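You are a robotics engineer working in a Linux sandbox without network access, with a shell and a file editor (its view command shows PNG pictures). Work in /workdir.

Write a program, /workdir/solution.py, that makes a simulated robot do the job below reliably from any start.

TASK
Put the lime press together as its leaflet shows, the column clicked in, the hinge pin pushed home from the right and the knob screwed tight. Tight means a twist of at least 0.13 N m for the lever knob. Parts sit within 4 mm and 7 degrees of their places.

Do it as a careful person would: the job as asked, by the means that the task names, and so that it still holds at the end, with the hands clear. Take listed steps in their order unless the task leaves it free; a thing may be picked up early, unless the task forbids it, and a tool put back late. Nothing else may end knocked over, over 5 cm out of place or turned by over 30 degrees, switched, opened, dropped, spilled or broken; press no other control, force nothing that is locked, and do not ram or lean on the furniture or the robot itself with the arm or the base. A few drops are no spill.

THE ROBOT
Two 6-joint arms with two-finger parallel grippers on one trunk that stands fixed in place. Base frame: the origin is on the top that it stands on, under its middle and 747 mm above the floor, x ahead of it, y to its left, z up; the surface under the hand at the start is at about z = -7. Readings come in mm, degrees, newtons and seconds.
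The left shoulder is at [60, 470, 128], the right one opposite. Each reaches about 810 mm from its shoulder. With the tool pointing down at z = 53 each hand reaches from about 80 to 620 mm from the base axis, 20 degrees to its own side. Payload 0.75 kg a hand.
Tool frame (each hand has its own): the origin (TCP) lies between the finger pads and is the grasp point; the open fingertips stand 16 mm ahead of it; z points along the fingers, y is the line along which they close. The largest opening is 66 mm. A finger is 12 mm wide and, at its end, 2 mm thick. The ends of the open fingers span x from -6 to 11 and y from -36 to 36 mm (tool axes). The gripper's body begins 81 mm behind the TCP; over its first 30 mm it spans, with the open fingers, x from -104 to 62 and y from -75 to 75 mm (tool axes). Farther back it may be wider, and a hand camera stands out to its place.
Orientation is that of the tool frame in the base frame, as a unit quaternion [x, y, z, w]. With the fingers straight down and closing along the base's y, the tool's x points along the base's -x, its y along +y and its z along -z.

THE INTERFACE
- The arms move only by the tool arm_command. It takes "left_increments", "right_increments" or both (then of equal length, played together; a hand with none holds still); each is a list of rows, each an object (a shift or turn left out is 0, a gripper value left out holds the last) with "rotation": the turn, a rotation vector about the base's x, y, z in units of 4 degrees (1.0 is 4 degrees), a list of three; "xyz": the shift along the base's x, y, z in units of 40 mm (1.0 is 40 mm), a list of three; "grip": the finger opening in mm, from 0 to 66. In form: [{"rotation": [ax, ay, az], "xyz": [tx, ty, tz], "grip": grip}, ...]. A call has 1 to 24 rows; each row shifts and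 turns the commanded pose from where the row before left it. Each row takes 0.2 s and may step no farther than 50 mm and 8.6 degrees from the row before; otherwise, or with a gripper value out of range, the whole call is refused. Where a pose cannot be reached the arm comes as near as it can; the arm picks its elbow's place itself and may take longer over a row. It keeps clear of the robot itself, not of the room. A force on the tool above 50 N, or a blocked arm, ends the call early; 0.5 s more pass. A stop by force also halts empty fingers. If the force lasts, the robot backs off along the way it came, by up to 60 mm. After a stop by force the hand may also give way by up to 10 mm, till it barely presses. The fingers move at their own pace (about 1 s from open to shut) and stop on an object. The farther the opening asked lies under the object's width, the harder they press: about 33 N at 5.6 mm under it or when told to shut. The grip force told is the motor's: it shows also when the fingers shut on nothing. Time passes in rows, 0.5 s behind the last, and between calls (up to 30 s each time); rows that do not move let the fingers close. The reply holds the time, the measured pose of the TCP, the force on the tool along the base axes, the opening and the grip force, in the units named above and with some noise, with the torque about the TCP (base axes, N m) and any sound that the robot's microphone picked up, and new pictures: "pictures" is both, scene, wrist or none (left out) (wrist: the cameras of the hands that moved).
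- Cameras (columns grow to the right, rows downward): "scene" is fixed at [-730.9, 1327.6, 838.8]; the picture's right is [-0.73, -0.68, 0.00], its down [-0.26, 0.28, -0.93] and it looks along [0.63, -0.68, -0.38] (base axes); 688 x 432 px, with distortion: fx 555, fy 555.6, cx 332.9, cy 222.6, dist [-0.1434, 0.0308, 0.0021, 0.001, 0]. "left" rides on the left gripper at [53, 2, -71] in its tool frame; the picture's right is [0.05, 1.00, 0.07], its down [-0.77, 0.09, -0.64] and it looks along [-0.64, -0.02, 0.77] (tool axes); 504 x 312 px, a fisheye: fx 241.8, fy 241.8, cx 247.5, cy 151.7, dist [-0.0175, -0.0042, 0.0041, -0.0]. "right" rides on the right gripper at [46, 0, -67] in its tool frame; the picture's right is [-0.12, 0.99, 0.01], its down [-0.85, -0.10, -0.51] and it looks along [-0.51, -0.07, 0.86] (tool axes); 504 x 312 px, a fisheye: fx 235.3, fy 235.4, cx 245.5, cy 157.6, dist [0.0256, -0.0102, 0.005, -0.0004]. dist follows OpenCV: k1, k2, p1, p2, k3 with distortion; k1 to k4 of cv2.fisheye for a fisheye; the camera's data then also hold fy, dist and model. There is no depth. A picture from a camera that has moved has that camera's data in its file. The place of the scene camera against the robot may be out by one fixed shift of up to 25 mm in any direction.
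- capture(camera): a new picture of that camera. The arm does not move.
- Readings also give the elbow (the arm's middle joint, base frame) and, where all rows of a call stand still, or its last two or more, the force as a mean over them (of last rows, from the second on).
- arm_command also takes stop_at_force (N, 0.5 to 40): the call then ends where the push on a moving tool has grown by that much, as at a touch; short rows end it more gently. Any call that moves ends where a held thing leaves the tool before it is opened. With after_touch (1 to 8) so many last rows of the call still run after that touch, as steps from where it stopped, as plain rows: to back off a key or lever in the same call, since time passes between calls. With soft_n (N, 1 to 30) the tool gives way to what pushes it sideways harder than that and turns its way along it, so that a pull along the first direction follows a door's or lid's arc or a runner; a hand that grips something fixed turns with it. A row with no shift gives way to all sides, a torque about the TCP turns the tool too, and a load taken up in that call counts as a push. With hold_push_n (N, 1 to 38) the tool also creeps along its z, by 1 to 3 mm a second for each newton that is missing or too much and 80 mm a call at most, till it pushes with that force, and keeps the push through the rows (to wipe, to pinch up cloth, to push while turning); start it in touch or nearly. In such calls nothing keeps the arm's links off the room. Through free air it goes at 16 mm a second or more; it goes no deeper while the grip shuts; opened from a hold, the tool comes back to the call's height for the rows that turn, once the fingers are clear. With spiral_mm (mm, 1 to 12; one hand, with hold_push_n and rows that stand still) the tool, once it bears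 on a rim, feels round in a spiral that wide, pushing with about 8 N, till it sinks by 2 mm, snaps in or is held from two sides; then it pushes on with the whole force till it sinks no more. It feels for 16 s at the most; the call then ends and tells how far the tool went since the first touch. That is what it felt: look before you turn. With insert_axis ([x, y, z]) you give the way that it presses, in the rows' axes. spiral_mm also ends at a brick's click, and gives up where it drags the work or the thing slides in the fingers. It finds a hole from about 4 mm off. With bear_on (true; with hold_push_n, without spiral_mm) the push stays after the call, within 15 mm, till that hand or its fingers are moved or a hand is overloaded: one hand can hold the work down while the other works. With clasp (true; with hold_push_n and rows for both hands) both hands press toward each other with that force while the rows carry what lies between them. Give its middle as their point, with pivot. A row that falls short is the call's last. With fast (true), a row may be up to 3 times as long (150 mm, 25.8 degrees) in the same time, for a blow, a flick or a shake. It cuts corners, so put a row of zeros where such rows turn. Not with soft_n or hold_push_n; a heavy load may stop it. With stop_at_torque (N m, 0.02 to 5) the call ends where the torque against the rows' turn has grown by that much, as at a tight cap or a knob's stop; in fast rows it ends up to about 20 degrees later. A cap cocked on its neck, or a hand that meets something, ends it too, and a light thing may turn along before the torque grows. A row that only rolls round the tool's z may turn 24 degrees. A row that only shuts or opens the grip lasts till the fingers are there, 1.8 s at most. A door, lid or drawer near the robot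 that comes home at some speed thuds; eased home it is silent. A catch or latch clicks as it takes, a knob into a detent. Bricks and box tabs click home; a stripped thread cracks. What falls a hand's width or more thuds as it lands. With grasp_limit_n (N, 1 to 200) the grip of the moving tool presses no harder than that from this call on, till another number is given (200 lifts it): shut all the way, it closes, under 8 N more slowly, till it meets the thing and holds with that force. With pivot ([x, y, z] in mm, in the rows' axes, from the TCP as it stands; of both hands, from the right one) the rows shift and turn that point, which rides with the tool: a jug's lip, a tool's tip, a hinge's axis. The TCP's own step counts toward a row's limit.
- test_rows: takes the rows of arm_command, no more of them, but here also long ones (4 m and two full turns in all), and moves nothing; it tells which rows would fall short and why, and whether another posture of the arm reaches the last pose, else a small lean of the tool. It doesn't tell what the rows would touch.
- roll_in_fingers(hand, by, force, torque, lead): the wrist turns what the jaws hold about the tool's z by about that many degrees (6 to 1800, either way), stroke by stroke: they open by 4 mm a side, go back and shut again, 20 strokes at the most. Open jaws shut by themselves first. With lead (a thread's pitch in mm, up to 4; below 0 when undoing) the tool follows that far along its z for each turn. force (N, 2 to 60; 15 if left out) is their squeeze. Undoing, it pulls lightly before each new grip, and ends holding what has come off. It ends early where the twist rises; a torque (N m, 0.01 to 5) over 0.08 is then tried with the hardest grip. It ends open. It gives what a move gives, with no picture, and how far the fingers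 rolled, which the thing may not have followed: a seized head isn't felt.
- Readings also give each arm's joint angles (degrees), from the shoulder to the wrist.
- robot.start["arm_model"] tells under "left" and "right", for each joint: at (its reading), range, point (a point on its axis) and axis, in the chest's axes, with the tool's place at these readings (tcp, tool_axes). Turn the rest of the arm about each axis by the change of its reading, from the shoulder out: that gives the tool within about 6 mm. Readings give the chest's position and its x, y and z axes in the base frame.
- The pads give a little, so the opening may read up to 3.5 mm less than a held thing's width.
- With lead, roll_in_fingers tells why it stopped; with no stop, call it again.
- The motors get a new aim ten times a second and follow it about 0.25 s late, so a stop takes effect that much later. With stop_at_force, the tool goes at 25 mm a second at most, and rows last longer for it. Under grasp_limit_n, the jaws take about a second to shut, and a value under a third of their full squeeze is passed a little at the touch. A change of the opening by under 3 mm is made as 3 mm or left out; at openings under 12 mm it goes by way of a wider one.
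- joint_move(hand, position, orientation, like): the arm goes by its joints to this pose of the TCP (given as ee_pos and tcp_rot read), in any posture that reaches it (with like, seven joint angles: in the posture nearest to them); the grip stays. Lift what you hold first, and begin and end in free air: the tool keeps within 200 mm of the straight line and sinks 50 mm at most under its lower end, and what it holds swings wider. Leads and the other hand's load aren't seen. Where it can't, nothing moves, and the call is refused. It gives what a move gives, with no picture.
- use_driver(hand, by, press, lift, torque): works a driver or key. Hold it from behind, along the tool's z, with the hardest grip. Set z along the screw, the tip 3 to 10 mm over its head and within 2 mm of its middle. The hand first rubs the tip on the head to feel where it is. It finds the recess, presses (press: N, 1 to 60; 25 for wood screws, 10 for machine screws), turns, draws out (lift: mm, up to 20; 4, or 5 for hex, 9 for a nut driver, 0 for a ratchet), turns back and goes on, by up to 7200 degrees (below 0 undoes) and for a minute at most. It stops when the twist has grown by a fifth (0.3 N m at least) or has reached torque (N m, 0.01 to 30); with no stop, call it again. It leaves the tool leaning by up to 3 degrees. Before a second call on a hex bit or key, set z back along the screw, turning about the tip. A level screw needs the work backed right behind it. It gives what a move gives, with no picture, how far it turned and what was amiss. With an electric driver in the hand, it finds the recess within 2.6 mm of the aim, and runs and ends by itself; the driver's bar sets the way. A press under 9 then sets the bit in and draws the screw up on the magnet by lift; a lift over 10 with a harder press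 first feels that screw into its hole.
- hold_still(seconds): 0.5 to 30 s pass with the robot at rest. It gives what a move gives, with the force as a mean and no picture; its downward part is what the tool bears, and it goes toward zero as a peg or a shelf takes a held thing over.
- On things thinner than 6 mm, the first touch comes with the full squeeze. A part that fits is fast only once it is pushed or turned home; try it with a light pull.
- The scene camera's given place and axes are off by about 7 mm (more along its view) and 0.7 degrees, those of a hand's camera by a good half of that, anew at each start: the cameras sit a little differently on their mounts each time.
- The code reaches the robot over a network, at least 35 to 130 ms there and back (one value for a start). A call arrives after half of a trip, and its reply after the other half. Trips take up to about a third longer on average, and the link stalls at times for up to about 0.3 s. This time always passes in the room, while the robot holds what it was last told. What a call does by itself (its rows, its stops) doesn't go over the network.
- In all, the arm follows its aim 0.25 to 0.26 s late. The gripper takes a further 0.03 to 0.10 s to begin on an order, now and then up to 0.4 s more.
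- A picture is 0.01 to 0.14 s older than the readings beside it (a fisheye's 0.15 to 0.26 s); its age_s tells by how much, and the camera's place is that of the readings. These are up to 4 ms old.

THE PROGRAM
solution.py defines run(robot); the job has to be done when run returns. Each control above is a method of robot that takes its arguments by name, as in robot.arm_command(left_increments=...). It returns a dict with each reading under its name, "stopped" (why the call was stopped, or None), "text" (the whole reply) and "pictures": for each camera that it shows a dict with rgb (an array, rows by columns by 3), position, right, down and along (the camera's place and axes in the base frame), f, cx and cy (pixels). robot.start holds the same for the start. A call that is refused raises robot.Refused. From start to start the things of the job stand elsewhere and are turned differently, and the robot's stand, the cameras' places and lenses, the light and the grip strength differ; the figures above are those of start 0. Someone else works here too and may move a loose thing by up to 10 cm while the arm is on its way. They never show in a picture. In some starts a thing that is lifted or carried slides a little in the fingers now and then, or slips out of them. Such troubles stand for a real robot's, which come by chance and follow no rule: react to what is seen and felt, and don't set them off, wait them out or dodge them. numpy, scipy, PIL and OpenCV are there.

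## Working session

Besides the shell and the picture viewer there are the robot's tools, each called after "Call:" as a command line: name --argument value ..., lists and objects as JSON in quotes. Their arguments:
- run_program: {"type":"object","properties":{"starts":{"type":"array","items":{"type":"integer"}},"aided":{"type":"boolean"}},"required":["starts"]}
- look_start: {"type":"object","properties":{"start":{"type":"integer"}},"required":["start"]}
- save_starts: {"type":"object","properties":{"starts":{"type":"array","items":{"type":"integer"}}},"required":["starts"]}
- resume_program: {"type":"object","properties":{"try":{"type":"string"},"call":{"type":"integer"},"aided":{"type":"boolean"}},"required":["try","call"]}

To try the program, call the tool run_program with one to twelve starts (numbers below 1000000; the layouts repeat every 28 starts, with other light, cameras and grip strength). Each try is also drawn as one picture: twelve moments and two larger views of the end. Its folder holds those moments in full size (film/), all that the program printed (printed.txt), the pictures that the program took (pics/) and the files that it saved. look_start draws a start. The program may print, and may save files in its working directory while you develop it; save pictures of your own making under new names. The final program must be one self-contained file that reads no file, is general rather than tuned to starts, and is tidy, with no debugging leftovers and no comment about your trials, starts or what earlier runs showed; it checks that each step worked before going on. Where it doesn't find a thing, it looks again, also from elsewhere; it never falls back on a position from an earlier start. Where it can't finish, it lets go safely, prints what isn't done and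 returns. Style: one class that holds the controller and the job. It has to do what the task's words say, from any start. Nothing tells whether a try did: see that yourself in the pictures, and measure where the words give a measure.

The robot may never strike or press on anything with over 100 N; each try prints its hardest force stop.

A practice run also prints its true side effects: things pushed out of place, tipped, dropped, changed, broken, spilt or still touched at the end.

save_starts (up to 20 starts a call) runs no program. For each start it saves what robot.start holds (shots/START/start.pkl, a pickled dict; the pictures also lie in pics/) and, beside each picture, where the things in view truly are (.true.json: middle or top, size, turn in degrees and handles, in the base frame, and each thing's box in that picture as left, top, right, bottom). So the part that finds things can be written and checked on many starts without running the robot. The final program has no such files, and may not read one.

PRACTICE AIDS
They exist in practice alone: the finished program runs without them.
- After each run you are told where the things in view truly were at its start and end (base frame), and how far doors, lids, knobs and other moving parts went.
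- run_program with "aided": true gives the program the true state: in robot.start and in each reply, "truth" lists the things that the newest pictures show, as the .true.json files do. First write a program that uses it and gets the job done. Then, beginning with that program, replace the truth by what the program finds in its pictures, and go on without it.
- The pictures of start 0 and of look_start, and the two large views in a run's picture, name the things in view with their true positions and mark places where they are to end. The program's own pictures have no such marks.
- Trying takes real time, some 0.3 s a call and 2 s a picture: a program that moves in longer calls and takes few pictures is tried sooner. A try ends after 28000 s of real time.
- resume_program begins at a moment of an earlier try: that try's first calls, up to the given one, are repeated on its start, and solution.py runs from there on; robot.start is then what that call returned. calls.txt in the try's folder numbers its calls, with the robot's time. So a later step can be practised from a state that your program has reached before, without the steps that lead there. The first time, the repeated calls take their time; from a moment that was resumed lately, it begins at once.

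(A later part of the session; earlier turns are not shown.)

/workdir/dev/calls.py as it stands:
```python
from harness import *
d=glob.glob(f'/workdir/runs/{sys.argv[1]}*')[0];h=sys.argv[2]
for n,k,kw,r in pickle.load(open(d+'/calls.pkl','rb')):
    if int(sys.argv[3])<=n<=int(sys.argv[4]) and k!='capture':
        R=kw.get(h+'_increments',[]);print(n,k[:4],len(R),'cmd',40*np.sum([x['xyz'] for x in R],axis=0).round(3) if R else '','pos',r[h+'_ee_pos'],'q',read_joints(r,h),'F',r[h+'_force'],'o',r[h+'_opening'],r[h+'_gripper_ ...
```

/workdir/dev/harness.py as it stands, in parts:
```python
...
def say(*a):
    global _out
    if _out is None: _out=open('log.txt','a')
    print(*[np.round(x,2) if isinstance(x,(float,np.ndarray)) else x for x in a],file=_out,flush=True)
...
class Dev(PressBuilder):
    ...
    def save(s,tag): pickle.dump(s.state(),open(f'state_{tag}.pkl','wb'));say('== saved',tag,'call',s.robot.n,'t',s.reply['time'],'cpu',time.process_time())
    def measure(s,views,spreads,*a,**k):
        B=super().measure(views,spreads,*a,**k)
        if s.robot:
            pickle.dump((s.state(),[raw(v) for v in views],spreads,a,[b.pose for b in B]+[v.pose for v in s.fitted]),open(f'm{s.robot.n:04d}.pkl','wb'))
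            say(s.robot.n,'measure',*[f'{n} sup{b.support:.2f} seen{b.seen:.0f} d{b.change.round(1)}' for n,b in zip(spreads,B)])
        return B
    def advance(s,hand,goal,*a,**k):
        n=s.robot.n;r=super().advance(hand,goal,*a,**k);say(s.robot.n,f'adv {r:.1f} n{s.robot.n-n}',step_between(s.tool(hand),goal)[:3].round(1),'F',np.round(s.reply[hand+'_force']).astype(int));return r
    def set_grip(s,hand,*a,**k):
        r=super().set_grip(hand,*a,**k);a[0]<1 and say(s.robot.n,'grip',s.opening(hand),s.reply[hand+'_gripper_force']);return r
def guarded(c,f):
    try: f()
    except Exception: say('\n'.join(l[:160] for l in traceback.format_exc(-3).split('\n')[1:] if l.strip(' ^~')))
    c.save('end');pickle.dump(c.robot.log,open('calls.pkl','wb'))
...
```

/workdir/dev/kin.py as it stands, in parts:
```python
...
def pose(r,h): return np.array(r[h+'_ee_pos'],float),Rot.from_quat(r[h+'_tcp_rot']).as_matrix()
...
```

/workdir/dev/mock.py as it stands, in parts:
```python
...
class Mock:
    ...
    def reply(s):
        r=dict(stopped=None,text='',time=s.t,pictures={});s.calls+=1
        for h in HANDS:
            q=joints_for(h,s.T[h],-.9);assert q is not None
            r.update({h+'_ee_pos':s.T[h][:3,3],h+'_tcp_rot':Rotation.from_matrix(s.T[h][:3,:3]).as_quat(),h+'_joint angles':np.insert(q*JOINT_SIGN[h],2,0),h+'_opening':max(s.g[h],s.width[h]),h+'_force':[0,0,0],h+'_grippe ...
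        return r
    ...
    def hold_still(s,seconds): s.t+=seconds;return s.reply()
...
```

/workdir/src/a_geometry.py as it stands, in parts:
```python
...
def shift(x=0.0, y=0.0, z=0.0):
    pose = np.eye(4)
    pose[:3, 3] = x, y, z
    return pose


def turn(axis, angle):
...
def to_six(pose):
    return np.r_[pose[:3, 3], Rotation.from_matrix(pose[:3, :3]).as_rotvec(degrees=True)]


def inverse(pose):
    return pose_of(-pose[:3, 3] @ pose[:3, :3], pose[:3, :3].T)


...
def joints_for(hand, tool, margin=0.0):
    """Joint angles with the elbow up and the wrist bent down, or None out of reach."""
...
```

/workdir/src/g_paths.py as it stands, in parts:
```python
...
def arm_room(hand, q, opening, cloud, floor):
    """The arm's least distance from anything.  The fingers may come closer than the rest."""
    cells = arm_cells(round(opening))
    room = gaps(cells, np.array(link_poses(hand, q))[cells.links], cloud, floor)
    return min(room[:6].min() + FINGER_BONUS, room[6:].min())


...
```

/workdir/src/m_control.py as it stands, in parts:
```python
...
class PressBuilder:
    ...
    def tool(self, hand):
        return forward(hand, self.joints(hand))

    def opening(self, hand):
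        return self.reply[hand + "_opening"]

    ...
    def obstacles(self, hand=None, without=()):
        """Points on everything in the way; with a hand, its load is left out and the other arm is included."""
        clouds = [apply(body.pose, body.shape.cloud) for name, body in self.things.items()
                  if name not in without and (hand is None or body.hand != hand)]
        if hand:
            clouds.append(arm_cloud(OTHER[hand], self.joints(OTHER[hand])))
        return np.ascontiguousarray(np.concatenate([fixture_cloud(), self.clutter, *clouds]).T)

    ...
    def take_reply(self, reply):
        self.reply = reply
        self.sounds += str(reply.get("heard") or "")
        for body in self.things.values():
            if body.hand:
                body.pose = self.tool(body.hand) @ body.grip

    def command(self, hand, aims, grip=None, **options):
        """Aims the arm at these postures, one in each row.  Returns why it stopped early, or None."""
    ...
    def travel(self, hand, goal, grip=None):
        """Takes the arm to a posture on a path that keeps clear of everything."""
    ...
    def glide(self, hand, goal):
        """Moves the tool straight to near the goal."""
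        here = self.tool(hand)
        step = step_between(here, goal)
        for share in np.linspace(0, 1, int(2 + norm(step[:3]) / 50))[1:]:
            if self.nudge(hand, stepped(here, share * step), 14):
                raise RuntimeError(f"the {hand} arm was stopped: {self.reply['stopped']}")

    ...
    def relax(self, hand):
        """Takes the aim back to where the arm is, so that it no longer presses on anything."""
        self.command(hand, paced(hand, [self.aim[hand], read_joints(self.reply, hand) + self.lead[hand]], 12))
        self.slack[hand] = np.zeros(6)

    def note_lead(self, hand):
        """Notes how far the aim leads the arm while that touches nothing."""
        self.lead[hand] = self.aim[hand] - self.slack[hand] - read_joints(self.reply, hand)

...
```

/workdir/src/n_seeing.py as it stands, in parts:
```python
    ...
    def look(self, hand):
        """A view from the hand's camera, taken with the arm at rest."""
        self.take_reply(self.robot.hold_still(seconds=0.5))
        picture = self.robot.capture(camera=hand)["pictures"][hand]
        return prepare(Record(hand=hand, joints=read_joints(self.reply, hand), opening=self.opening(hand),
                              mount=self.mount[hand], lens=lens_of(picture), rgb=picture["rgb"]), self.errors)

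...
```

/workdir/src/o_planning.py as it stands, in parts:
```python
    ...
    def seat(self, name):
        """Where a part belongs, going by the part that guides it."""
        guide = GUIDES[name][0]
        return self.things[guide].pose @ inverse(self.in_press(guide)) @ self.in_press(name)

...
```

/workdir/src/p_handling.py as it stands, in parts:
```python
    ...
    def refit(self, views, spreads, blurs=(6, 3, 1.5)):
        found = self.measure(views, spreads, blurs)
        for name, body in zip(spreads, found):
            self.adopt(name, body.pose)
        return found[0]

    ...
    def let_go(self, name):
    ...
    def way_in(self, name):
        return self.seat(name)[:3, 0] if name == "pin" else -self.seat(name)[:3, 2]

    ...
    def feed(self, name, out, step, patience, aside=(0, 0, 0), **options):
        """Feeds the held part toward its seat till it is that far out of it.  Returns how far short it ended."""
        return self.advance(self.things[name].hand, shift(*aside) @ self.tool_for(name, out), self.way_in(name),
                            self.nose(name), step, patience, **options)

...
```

View /tmp/a.png

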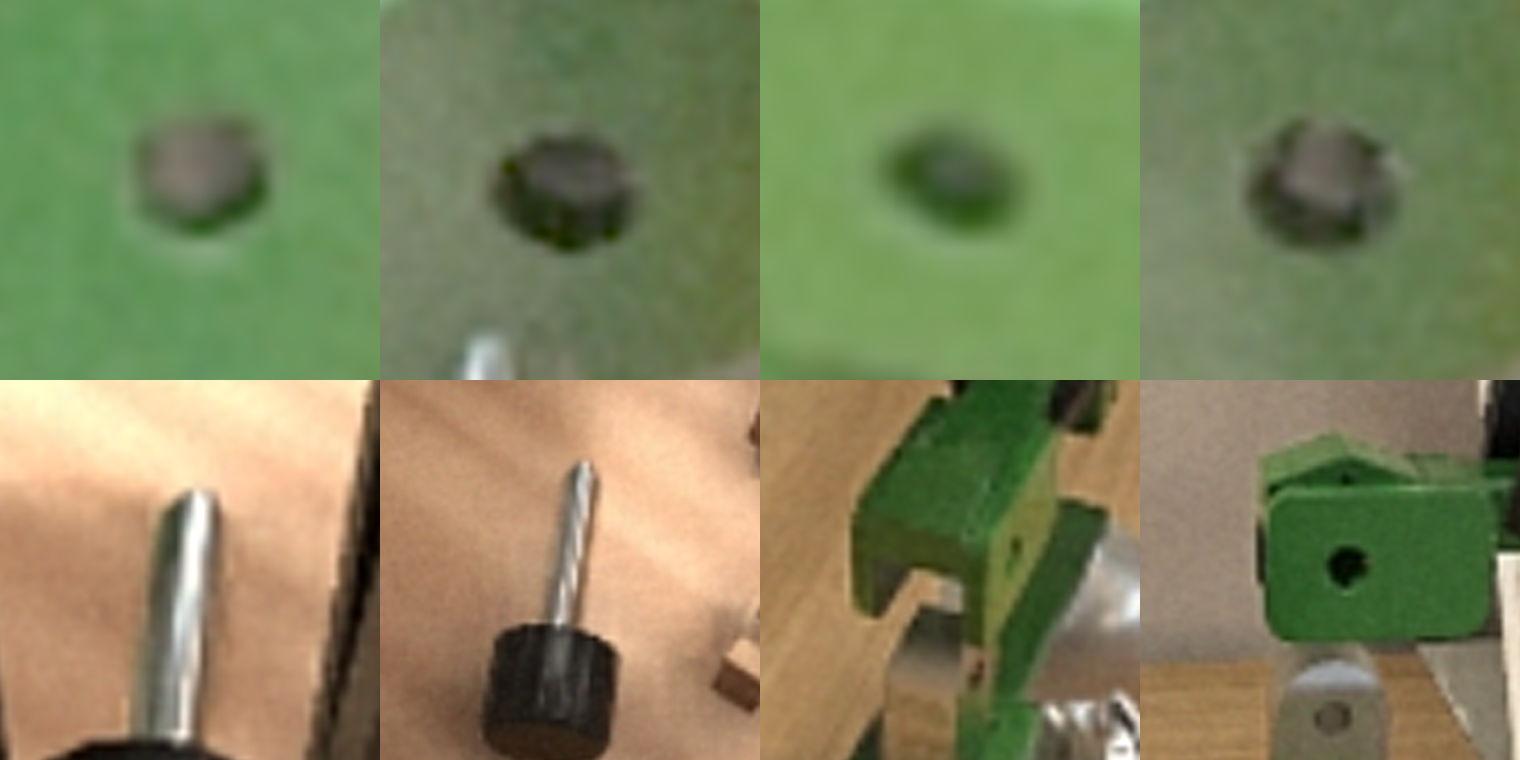

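```bash
cd /workdir && cat > solution.py <<'E'
import sys; sys.path.insert(0,'/workdir/dev')
from harness import *
def run(robot):
    c=Dev(robot,'/workdir/runs/025_start11/state_end.pkl')
    def job():
        n='pin';h='left'
        def rel(): return to_six(inverse(c.seat(n)@c.things[n].spin)@c.things[n].pose)
        def see(): c.refit([c.look(h) for h in HANDS],{n:IN_HAND,'lever':(4,4,2,1,1,2)});say(rel(),c.reply['left_force'])
        T=c.things['lever'].pose@shift(34,0,37)@turn('z',180)@turn('y',-25)@DOWN@shift(-2.5,0,-16)
        q=joints_for('right',shift(z=20)@T);say(q,arm_room('right',q,0,c.obstacles('right'),c.table))
        c.set_grip('right',0);c.travel('right',q);c.note_lead('right');c.advance('right',shift(z=-20)@T,-UP,step=3,patience=30,force=28);c.save('held');see()
        for k in range(3):
            c.feed(n,20,2,10,steer=1,force=30);see()
        c.save('pushed')
        c.command(h,[c.aim[h]]*2,hold_push_n=8,spiral_mm=3,insert_axis=c.way_in(n).tolist());say(rel(),c.reply['time'],c.reply[h+'_force'],[l for l in c.reply['text'].split('\n') if not l.startswith(('left','right','chest'))]);see()
    guarded(c,job)
E
```

```text
(no output)
```

Call:
resume_program --try "025_start11" --call 861

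```text
start 11: the program ran to its end; ended at 984 s after 55 calls; force stops 0; side effects: press lever is still touched; press pin is still touched; picture: runs/029_start11/film.png
truly, at the start (base frame, mm): lime press base middle [389.0, -45.0, 41.0], turned -79.0 degrees; steel juice cup middle [293.0, -190.0, 23.0], turned -162.0 degrees; funnel holder middle [457.0, -256.0, 11.0], turned 59.0 degrees; press funnel middle [196.0, 153.0, 17.0], turned 29.0 degrees; strainer cone middle [145.0, -266.0, 15.0], turned -95.0 degrees; return spring middle [306.0, -319.0, 20.0], turned 159.0 degrees; press head middle [375.0, -429.0, 14.0], turned 59.0 degrees; press lever middle [523.0, -79.0, 22.0], turned 1.0 degrees; hinge pin middle [439.0, 142.0, 17.0], turned 28.0 degrees; press column middle [487.0, 185.0, 91.0], turned 90.0 degrees; lever knob middle [220.0, -84.0, 12.0], turned 132.0 degrees; blue clay cup middle [441.0, 467.0, 25.0], turned -77.0 degrees; green clay cup middle [307.0, 441.0, 25.0], turned -119.0 degrees; yellow clay cup middle [257.0, 530.0, 25.0], turned -116.0 degrees; deck rest middle [422.0, 696.0, 4.0], turned -76.0 degrees; tasting carrier leaflet middle [649.0, 712.0, 139.0], turned -90.0 degrees
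truly, at the end (base frame, mm): lime press base middle [298.0, -40.0, 41.0], turned 1.0 degrees; steel juice cup middle [299.0, -65.0, 34.0], turned -103.0 degrees; funnel holder middle [298.0, -35.0, 97.0], turned 1.0 degrees; press funnel middle [299.0, -66.0, 86.0], turned 43.0 degrees; strainer cone middle [298.0, -67.0, 113.0], turned -63.0 degrees; return spring middle [297.0, 10.0, 132.0], turned 167.0 degrees; press head middle [298.0, -33.0, 169.0], turned 1.0 degrees; press lever middle [298.0, -63.0, 209.0], turned 1.0 degrees; hinge pin middle [323.0, 11.0, 211.0], turned 2.0 degrees; press column middle [297.0, 10.0, 137.0], turned 1.0 degrees; lever knob middle [220.0, -84.0, 12.0], turned 132.0 degrees; press parts rack middle [417.0, 146.0, 18.0], turned -89.0 degrees
```

```bash
cd /workdir && dev/lg; cd dev; python3 calls.py 029 left 740 1800 | sed 's/q \[[^]]*\]//' | grep 'cmd \['| tail -32
```

```text
[55.37 12.01 72.87 14.3 73.02 -34.63] -6.73
862 grip 0.0 24.2
877 adv 20.1 n14 [-0.7 0.3 -20.1] F [0 -6 29]
== saved held call 877 t 947.4 cpu 1.01
881 measure pin sup0.64 seen50 d[0.5 -0.1 -0.7 -0. -0.4 0. ] lever sup0.55 seen202 d[0. 0.2 -0.2 0. 0.5 -0. ]
[-28.7 0.6 0.69 0.15 -1.48 -0.5 ] [7.3, -7.8, 1.1]
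887 adv 8.3 n6 [-8.3 -1.8 -1.2] F [5 -1 2]
891 measure pin sup0.66 seen48 d[0.2 -0.1 -0.1 -0. -0.2 0. ] lever sup0.55 seen194 d[0.5 0.4 0.2 -0. -0.3 0.4]
[-28.37 -0.84 1.64 0.07 -0.24 0.51] [4.5, -0.2, 1.9]
897 adv 8.4 n6 [-8.3 -1.4 -1.3] F [8 -2 4]
901 measure pin sup0.62 seen49 d[-0. -0.1 0. -0. -0.1 0. ] lever sup0.56 seen194 d[-0. 0.2 -0.2 0.1 -0.1 -0.1]
[-28.2 -0.67 1.74 0.22 0.48 0.01] [7.4, -3.5, 3.5]
907 adv 8.0 n6 [-8. -1.2 -1.1] F [8 -3 4]
911 measure pin sup0.63 seen49 d[-0. -0.2 0. -0. -0.2 0.1] lever sup0.54 seen194 d[-0.1 -0.1 -0.1 0.1 -0.1 0.1]
[-28.25 -0.74 1.6 0.27 0.17 -0.16] [7.5, -3.3, 3.7]
== saved pushed call 911 t 970.3 cpu 1.64
912 STOPPED stopped in row 2 (left hand): it sank and bears again, or is held from two sides; the commanded pose is now the measured one
[-19.84 -3.51 3.41 -1.12 0.13 0.88] 981.9 [2.0, -3.1, 1.4] ['time: 981.9', 'the left tool went since the first touch: [-8.1, 3.3, 0.3]', 'stopped in row 2 (left hand): it sank and bears again, or is held from two sides; the commanded pose is now the measured one']
916 measure pin sup0.60 seen38 d[-0.3 0.1 0.2 0. -0.4 -0.1] lever sup0.55 seen189 d[-0.3 3.1 0.4 0.1 -0.3 1.3]
[-21.6 -0.1 0.76 -0.94 -1.16 0.09] [1.4, -1.6, 1.5]
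== saved end call 916 t 984.1 cpu 1.78
882 arm_ 1 cmd [-2.    0.08 -0.84] pos [346.6, 13.0, 212.6]  F [8.0, -9.1, 2.1] o 16.5 32.9 
883 arm_ 1 cmd [-1.96 -0.44 -1.04] pos [346.6, 13.2, 212.8]  F [6.6, -6.4, 1.4] o 16.5 33.3 
884 arm_ 1 cmd [-1.96 -0.52 -1.2 ] pos [346.4, 13.2, 213.1]  F [9.1, -9.8, 2.6] o 16.5 32.9 
885 arm_ 1 cmd [-1.8  -0.88 -4.56] pos [346.4, 13.3, 213.3]  F [7.7, -5.9, 4.1] o 16.5 33.1 
886 arm_ 1 cmd [-2.16 -0.92 -5.76] pos [346.2, 13.5, 213.0]  F [8.7, -5.2, 5.2] o 16.5 33.0 
887 arm_ 1 cmd [-1.4  -2.04 -3.68] pos [346.1, 14.4, 212.9]  F [4.6, -1.3, 1.5] o 16.5 32.7 
892 arm_ 1 cmd [-2.04  0.04  5.16] pos [346.0, 14.5, 212.8]  F [10.3, -7.5, 7.6] o 16.5 32.8 
893 arm_ 1 cmd [-2.2  -0.96  1.08] pos [345.9, 14.4, 213.2]  F [11.7, -7.5, 6.2] o 16.5 33.3 
894 arm_ 1 cmd [-1.28 -2.72 -7.32] pos [345.9, 14.4, 213.2]  F [7.4, -3.4, 4.8] o 16.5 33.0 
895 arm_ 1 cmd [-2.24 -1.4  -1.28] pos [345.9, 14.4, 213.2]  F [7.3, -2.1, 5.1] o 16.5 32.9 
896 arm_ 1 cmd [-2.12 -1.24 -0.96] pos [345.9, 14.4, 213.2]  F [6.8, -3.5, 5.0] o 16.5 33.3 
897 arm_ 1 cmd [-2.04 -1.16 -1.  ] pos [345.9, 14.4, 213.2]  F [7.8, -2.2, 3.9] o 16.5 32.4 
902 arm_ 1 cmd [-2.04 -1.08 -1.  ] pos [345.9, 14.4, 213.2]  F [8.1, -3.1, 4.0] o 16.5 33.1 
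903 arm_ 1 cmd [-2.04 -1.04 -0.96] pos [345.9, 14.4, 213.1]  F [7.5, -3.6, 3.9] o 16.5 33.3 
904 arm_ 1 cmd [-2.04 -1.04 -0.88] pos [345.9, 14.4, 213.1]  F [7.0, -2.6, 3.7] o 16.5 32.9 
905 arm_ 1 cmd [-2.04 -1.   -0.88] pos [345.9, 14.4, 213.1]  F [8.2, -3.7, 5.1] o 16.5 32.8 
906 arm_ 1 cmd [-2.04 -1.   -0.88] pos [345.8, 14.4, 213.1]  F [8.2, -2.7, 3.2] o 16.5 33.2 
907 arm_ 1 cmd [-2.04 -1.   -0.88] pos [345.8, 14.4, 213.1]  F [8.1, -2.8, 3.6] o 16.5 33.3 
912 arm_ 2 cmd [0. 0. 0.] pos [337.8, 17.8, 213.8]  F [2.0, -3.1, 1.4] o 16.5 32.8 stopped in row 2 (left hand): it sank and bears again, or is held from two sides; the commanded pose is now the measured one
```

```bash
cd /workdir && cat > solution.py <<'E'
import sys; sys.path.insert(0,'/workdir/dev')
from harness import *
def run(robot):
    c=Dev(robot,'/workdir/runs/029_start11/state_end.pkl')
    def job():
        n='pin';h='left'
        def rel(): return to_six(inverse(c.seat(n)@c.things[n].spin)@c.things[n].pose)
        def see(): c.refit([c.look(h) for h in HANDS],{n:IN_HAND,'lever':(4,4,2,1,1,2)});say(rel(),c.reply['left_force'])
        for k in range(2):
            c.feed(n,4,2,12,steer=.3,force=30);see()
        c.save('pushed')
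        for k in range(2):
            c.command(h,[c.aim[h]]*12,hold_push_n=6+3*k,insert_axis=c.way_in(n).tolist());say(rel(),c.reply['time'],c.reply[h+'_force'],[l for l in c.reply['text'].split('\n') if not l.startswith(('left','right','chest'))]);see()
    guarded(c,job)
E
```

```text
(no output)
```

Call:
resume_program --try "029_start11" --call 916

```text
start 11: the program ran to its end; ended at 1012 s after 34 calls; force stops 0; side effects: press lever is still touched; press pin is still touched; picture: runs/030_start11/film.png
truly, at the start (base frame, mm): lime press base middle [389.0, -45.0, 41.0], turned -79.0 degrees; steel juice cup middle [293.0, -190.0, 23.0], turned -162.0 degrees; funnel holder middle [457.0, -256.0, 11.0], turned 59.0 degrees; press funnel middle [196.0, 153.0, 17.0], turned 29.0 degrees; strainer cone middle [145.0, -266.0, 15.0], turned -95.0 degrees; return spring middle [306.0, -319.0, 20.0], turned 159.0 degrees; press head middle [375.0, -429.0, 14.0], turned 59.0 degrees; press lever middle [523.0, -79.0, 22.0], turned 1.0 degrees; hinge pin middle [439.0, 142.0, 17.0], turned 28.0 degrees; press column middle [487.0, 185.0, 91.0], turned 90.0 degrees; lever knob middle [220.0, -84.0, 12.0], turned 132.0 degrees; blue clay cup middle [441.0, 467.0, 25.0], turned -77.0 degrees; green clay cup middle [307.0, 441.0, 25.0], turned -119.0 degrees; yellow clay cup middle [257.0, 530.0, 25.0], turned -116.0 degrees; deck rest middle [422.0, 696.0, 4.0], turned -76.0 degrees; tasting carrier leaflet middle [649.0, 712.0, 139.0], turned -90.0 degrees
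truly, at the end (base frame, mm): lime press base middle [291.0, -35.0, 41.0], turned 7.0 degrees; steel juice cup middle [295.0, -60.0, 34.0], turned -97.0 degrees; funnel holder middle [291.0, -31.0, 96.0], turned 7.0 degrees; press funnel middle [294.0, -61.0, 86.0], turned 49.0 degrees; strainer cone middle [294.0, -62.0, 112.0], turned -56.0 degrees; return spring middle [285.0, 14.0, 132.0], turned 173.0 degrees; press head middle [290.0, -28.0, 169.0], turned 7.0 degrees; press lever middle [293.0, -58.0, 209.0], turned 7.0 degrees; hinge pin middle [309.0, 16.0, 211.0], turned 4.0 degrees; press column middle [285.0, 14.0, 137.0], turned 7.0 degrees; lever knob middle [220.0, -84.0, 12.0], turned 132.0 degrees; press parts rack middle [417.0, 146.0, 18.0], turned -89.0 degrees
```

```bash
cd /workdir && dev/lg; cd dev; python3 calls.py 030 left 740 1800 | sed 's/q \[[^]]*\]//' | grep 'cmd \['| tail -42
```

```text
923 adv 16.7 n7 [-16.6 -2.3 -1.2] F [11 -14 3]
927 measure pin sup0.60 seen39 d[0.4 0. -0.4 0. -0.3 -0. ] lever sup0.54 seen205 d[0.1 1.3 -0.2 0.1 -0.6 0.6]
[-21.62 -0.31 1.45 0.37 -0.47 0.8 ] [11.1, -13.2, 2.6]
936 adv 15.1 n9 [-14.9 -3.9 -2.1] F [10 -5 3]
940 measure pin sup0.63 seen39 d[-0.1 0. 0.1 0. -0.1 -0. ] lever sup0.56 seen209 d[-0.9 2.4 0.1 -0.1 -0.5 1.4]
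[-21.58 0.27 1.35 0.04 -0.45 -0.45] [9.8, -4.8, 2.7]
== saved pushed call 940 t 1001.4 cpu 1.26
[-21.49 0.27 1.35 0.04 -0.45 -0.46] 1004.5 [9.9, -4.7, 2.5] ['time: 1004.5']
945 measure pin sup0.64 seen38 d[-0.1 -0. 0.1 0. 0. -0. ] lever sup0.56 seen208 d[-0.1 0.1 0.3 -0. 0. -0.1]
[-21.44 0.33 1.15 0.04 -0.37 -0.45] [9.8, -4.6, 1.4]
[-11.97 -1.1 2.1 -0.33 -0.39 -0.74] 1009.8 [9.4, -2.1, 2.6] ['time: 1009.8']
950 measure pin sup0.66 seen35 d[-0.2 -0.1 0.2 -0. -0.2 0. ] lever sup0.28 seen200 d[-6.1 -4. -4.6 -2.4 -0.1 -0.3]
[-17.84 -0.96 10.38 -2.75 -0.56 -0.65] [9.3, -2.0, 3.3]
== saved end call 950 t 1012.0 cpu 1.52
917 arm_ 1 cmd [-2.52  2.08  8.12] pos [337.8, 18.1, 213.6]  F [6.7, -9.2, 1.7] o 16.5 32.8 
918 arm_ 1 cmd [-1.96 -0.16 -0.2 ] pos [337.5, 18.4, 214.1]  F [5.6, -8.3, 1.0] o 16.5 32.5 
919 arm_ 1 cmd [-1.96 -0.24 -0.32] pos [337.2, 18.7, 214.3]  F [7.5, -10.8, 1.1] o 16.5 33.0 
920 arm_ 1 cmd [-1.96 -0.28 -0.36] pos [337.1, 18.7, 214.5]  F [8.2, -11.9, 1.6] o 16.5 32.9 
921 arm_ 1 cmd [-1.96 -0.28 -0.4 ] pos [337.1, 18.8, 214.5]  F [8.8, -11.2, 2.1] o 16.5 32.9 
922 arm_ 1 cmd [-1.96 -0.32 -0.4 ] pos [336.9, 19.3, 214.2]  F [9.6, -13.7, 1.7] o 16.5 32.8 
923 arm_ 1 cmd [-1.96 -0.4  -0.32] pos [336.6, 19.6, 214.2]  F [10.6, -14.0, 2.8] o 16.5 32.8 
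928 arm_ 1 cmd [-1.92 -0.24 -0.36] pos [335.7, 20.5, 214.4]  F [10.1, -12.3, 2.8] o 16.5 33.5 
929 arm_ 1 cmd [-1.92 -0.44 -0.4 ] pos [335.5, 20.7, 214.4]  F [11.4, -12.6, 2.5] o 16.5 33.2 
930 arm_ 1 cmd [-1.92 -0.48 -0.4 ] pos [335.3, 21.0, 214.8]  F [11.4, -12.0, 2.1] o 16.5 33.0 
931 arm_ 1 cmd [-1.96 -0.6  -0.44] pos [335.0, 21.5, 214.9]  F [9.5, -10.0, 1.9] o 16.5 33.0 
932 arm_ 1 cmd [-1.96 -0.68 -0.48] pos [335.0, 21.6, 214.9]  F [11.3, -9.5, 2.1] o 16.5 33.2 
933 arm_ 1 cmd [-1.96 -0.68 -0.48] pos [334.6, 21.9, 215.0]  F [12.2, -9.8, 4.3] o 16.5 32.9 
934 arm_ 1 cmd [-1.96 -0.76 -0.48] pos [334.2, 22.1, 215.0]  F [11.4, -10.1, 3.6] o 16.5 33.3 
935 arm_ 1 cmd [-1.96 -0.8  -0.48] pos [333.9, 22.3, 215.1]  F [10.4, -6.5, 2.6] o 16.5 33.1 
936 arm_ 1 cmd [-1.96 -0.88 -0.52] pos [333.8, 22.3, 215.1]  F [9.5, -5.0, 3.2] o 16.5 33.3 
941 arm_ 12 cmd [0. 0. 0.] pos [333.7, 22.3, 215.1]  F [9.9, -4.7, 2.5] o 16.5 32.9 
946 arm_ 12 cmd [0. 0. 0.] pos [324.3, 23.5, 215.4]  F [9.4, -2.1, 2.6] o 16.5 33.3 
```

```bash
cd /workdir && cat > solution.py <<'E'
import sys; sys.path.insert(0,'/workdir/dev')
from harness import *
def run(robot):
    c=Dev(robot,'/workdir/runs/029_start11/state_end.pkl')
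    def job():
        n='pin';h='right'
        def rel(): return to_six(inverse(c.seat(n)@c.things[n].spin)@c.things[n].pose)
        c.let_go(n);c.relax(h);c.glide(h,shift(z=40)@c.tool(h));c.set_grip(h,66);c.travel('left',PARKED['left'])
        def T(z): return c.things['lever'].pose@shift(0,(13.7-rel()[0])/2,24)@turn('z',180)@turn('y',-20)@DOWN@shift(-2.5,0,-16-z)
        c.travel(h,joints_for(h,T(35)))
        c.refit([c.look(h)],{n:(4,4,2,1,1,2),'lever':(4,4,2,1,1,2)});say(rel());c.save('over')
        t=T(4.5);c.advance(h,t,t[:3,2],step=3,patience=6);c.save('round')
        c.measure([c.look(h)],{n:(4,4,2,1,1,2),'lever':(4,4,2,1,1,2)},(2,1))
        for f in (2,4,6,8,11,14,18,22,27,200):
            c.set_grip(h,0,grasp_limit_n=f);c.take_reply(c.robot.hold_still(seconds=1.5));say(f,c.opening(h),c.reply[h+'_gripper_force'])
        c.measure([c.look(h)],{n:(4,4,2,1,1,2),'lever':(4,4,2,1,1,2)},(2,1))
    guarded(c,job)
E
```

```text
(no output)
```

Call:
resume_program --try "029_start11" --call 916

```text
start 11: the program ran to its end; ended at 1059 s after 55 calls; force stops 0; side effects: press lever is still touched; press pin is still touched; picture: runs/031_start11/film.png
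truly, at the start (base frame, mm): lime press base middle [389.0, -45.0, 41.0], turned -79.0 degrees; steel juice cup middle [293.0, -190.0, 23.0], turned -162.0 degrees; funnel holder middle [457.0, -256.0, 11.0], turned 59.0 degrees; press funnel middle [196.0, 153.0, 17.0], turned 29.0 degrees; strainer cone middle [145.0, -266.0, 15.0], turned -95.0 degrees; return spring middle [306.0, -319.0, 20.0], turned 159.0 degrees; press head middle [375.0, -429.0, 14.0], turned 59.0 degrees; press lever middle [523.0, -79.0, 22.0], turned 1.0 degrees; hinge pin middle [439.0, 142.0, 17.0], turned 28.0 degrees; press column middle [487.0, 185.0, 91.0], turned 90.0 degrees; lever knob middle [220.0, -84.0, 12.0], turned 132.0 degrees; blue clay cup middle [441.0, 467.0, 25.0], turned -77.0 degrees; green clay cup middle [307.0, 441.0, 25.0], turned -119.0 degrees; yellow clay cup middle [257.0, 530.0, 25.0], turned -116.0 degrees; deck rest middle [422.0, 696.0, 4.0], turned -76.0 degrees; tasting carrier leaflet middle [649.0, 712.0, 139.0], turned -90.0 degrees
truly, at the end (base frame, mm): lime press base middle [298.0, -37.0, 41.0], turned -1.0 degrees; steel juice cup middle [298.0, -62.0, 34.0], turned -105.0 degrees; funnel holder middle [298.0, -33.0, 96.0], turned -1.0 degrees; press funnel middle [297.0, -63.0, 86.0], turned 41.0 degrees; strainer cone middle [297.0, -65.0, 112.0], turned -64.0 degrees; return spring middle [298.0, 13.0, 132.0], turned 165.0 degrees; press head middle [298.0, -30.0, 170.0], turned -1.0 degrees; press lever middle [299.0, -60.0, 210.0], turned 0.0 degrees; hinge pin middle [301.0, 13.0, 210.0], turned 0.0 degrees; press column middle [298.0, 13.0, 137.0], turned -1.0 degrees; lever knob middle [220.0, -84.0, 12.0], turned 132.0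 degrees; press parts rack middle [417.0, 146.0, 18.0], turned -89.0 degrees; green clay cup middle [307.0, 441.0, 25.0], turned -119.0 degrees; yellow clay cup middle [257.0, 530.0, 25.0], turned -116.0 degrees; blue clay cup middle [441.0, 467.0, 25.0], turned -77.0 degrees
```

```bash
cd /workdir && dev/lg | grep -v 'grip'
```

```text
928 measure pin sup0.67 seen49 d[-0.2 1.1 -2.7 -0. -1.3 2.9] lever sup0.52 seen118 d[-3.1 4.1 -1.4 -2.2 -0.3 -0.8]
[-23.56 1.17 1.3 -2.48 1.72 2.72]
== saved over call 928 t 1004.2 cpu 1.13
947 adv 0.9 n19 [-0.1 -0.4 -1.1] F [-2 -3 0]
== saved round call 947 t 1018.9 cpu 1.22
949 measure pin sup0.68 seen64 d[0.2 1. -0.8 0. -1.1 -0.2] lever sup0.49 seen172 d[0.7 -1.2 2.2 -0.7 0.7 0.6]
2 60.1 1.6
4 57.4 4.4
6 57.4 4.4
8 57.4 6.1
11 57.1 9.0
14 50.5 11.7
18 39.6 14.6
22 37.0 19.0
27 36.6 25.0
200 36.3 32.8
971 measure pin sup0.30 seen46 d[-1.2 1. -0.2 0. 0.3 -1.6] lever sup0.33 seen114 d[1.3 7.1 -5.3 -0.4 0.8 1.3]
== saved end call 971 t 1058.5 cpu 1.42
```

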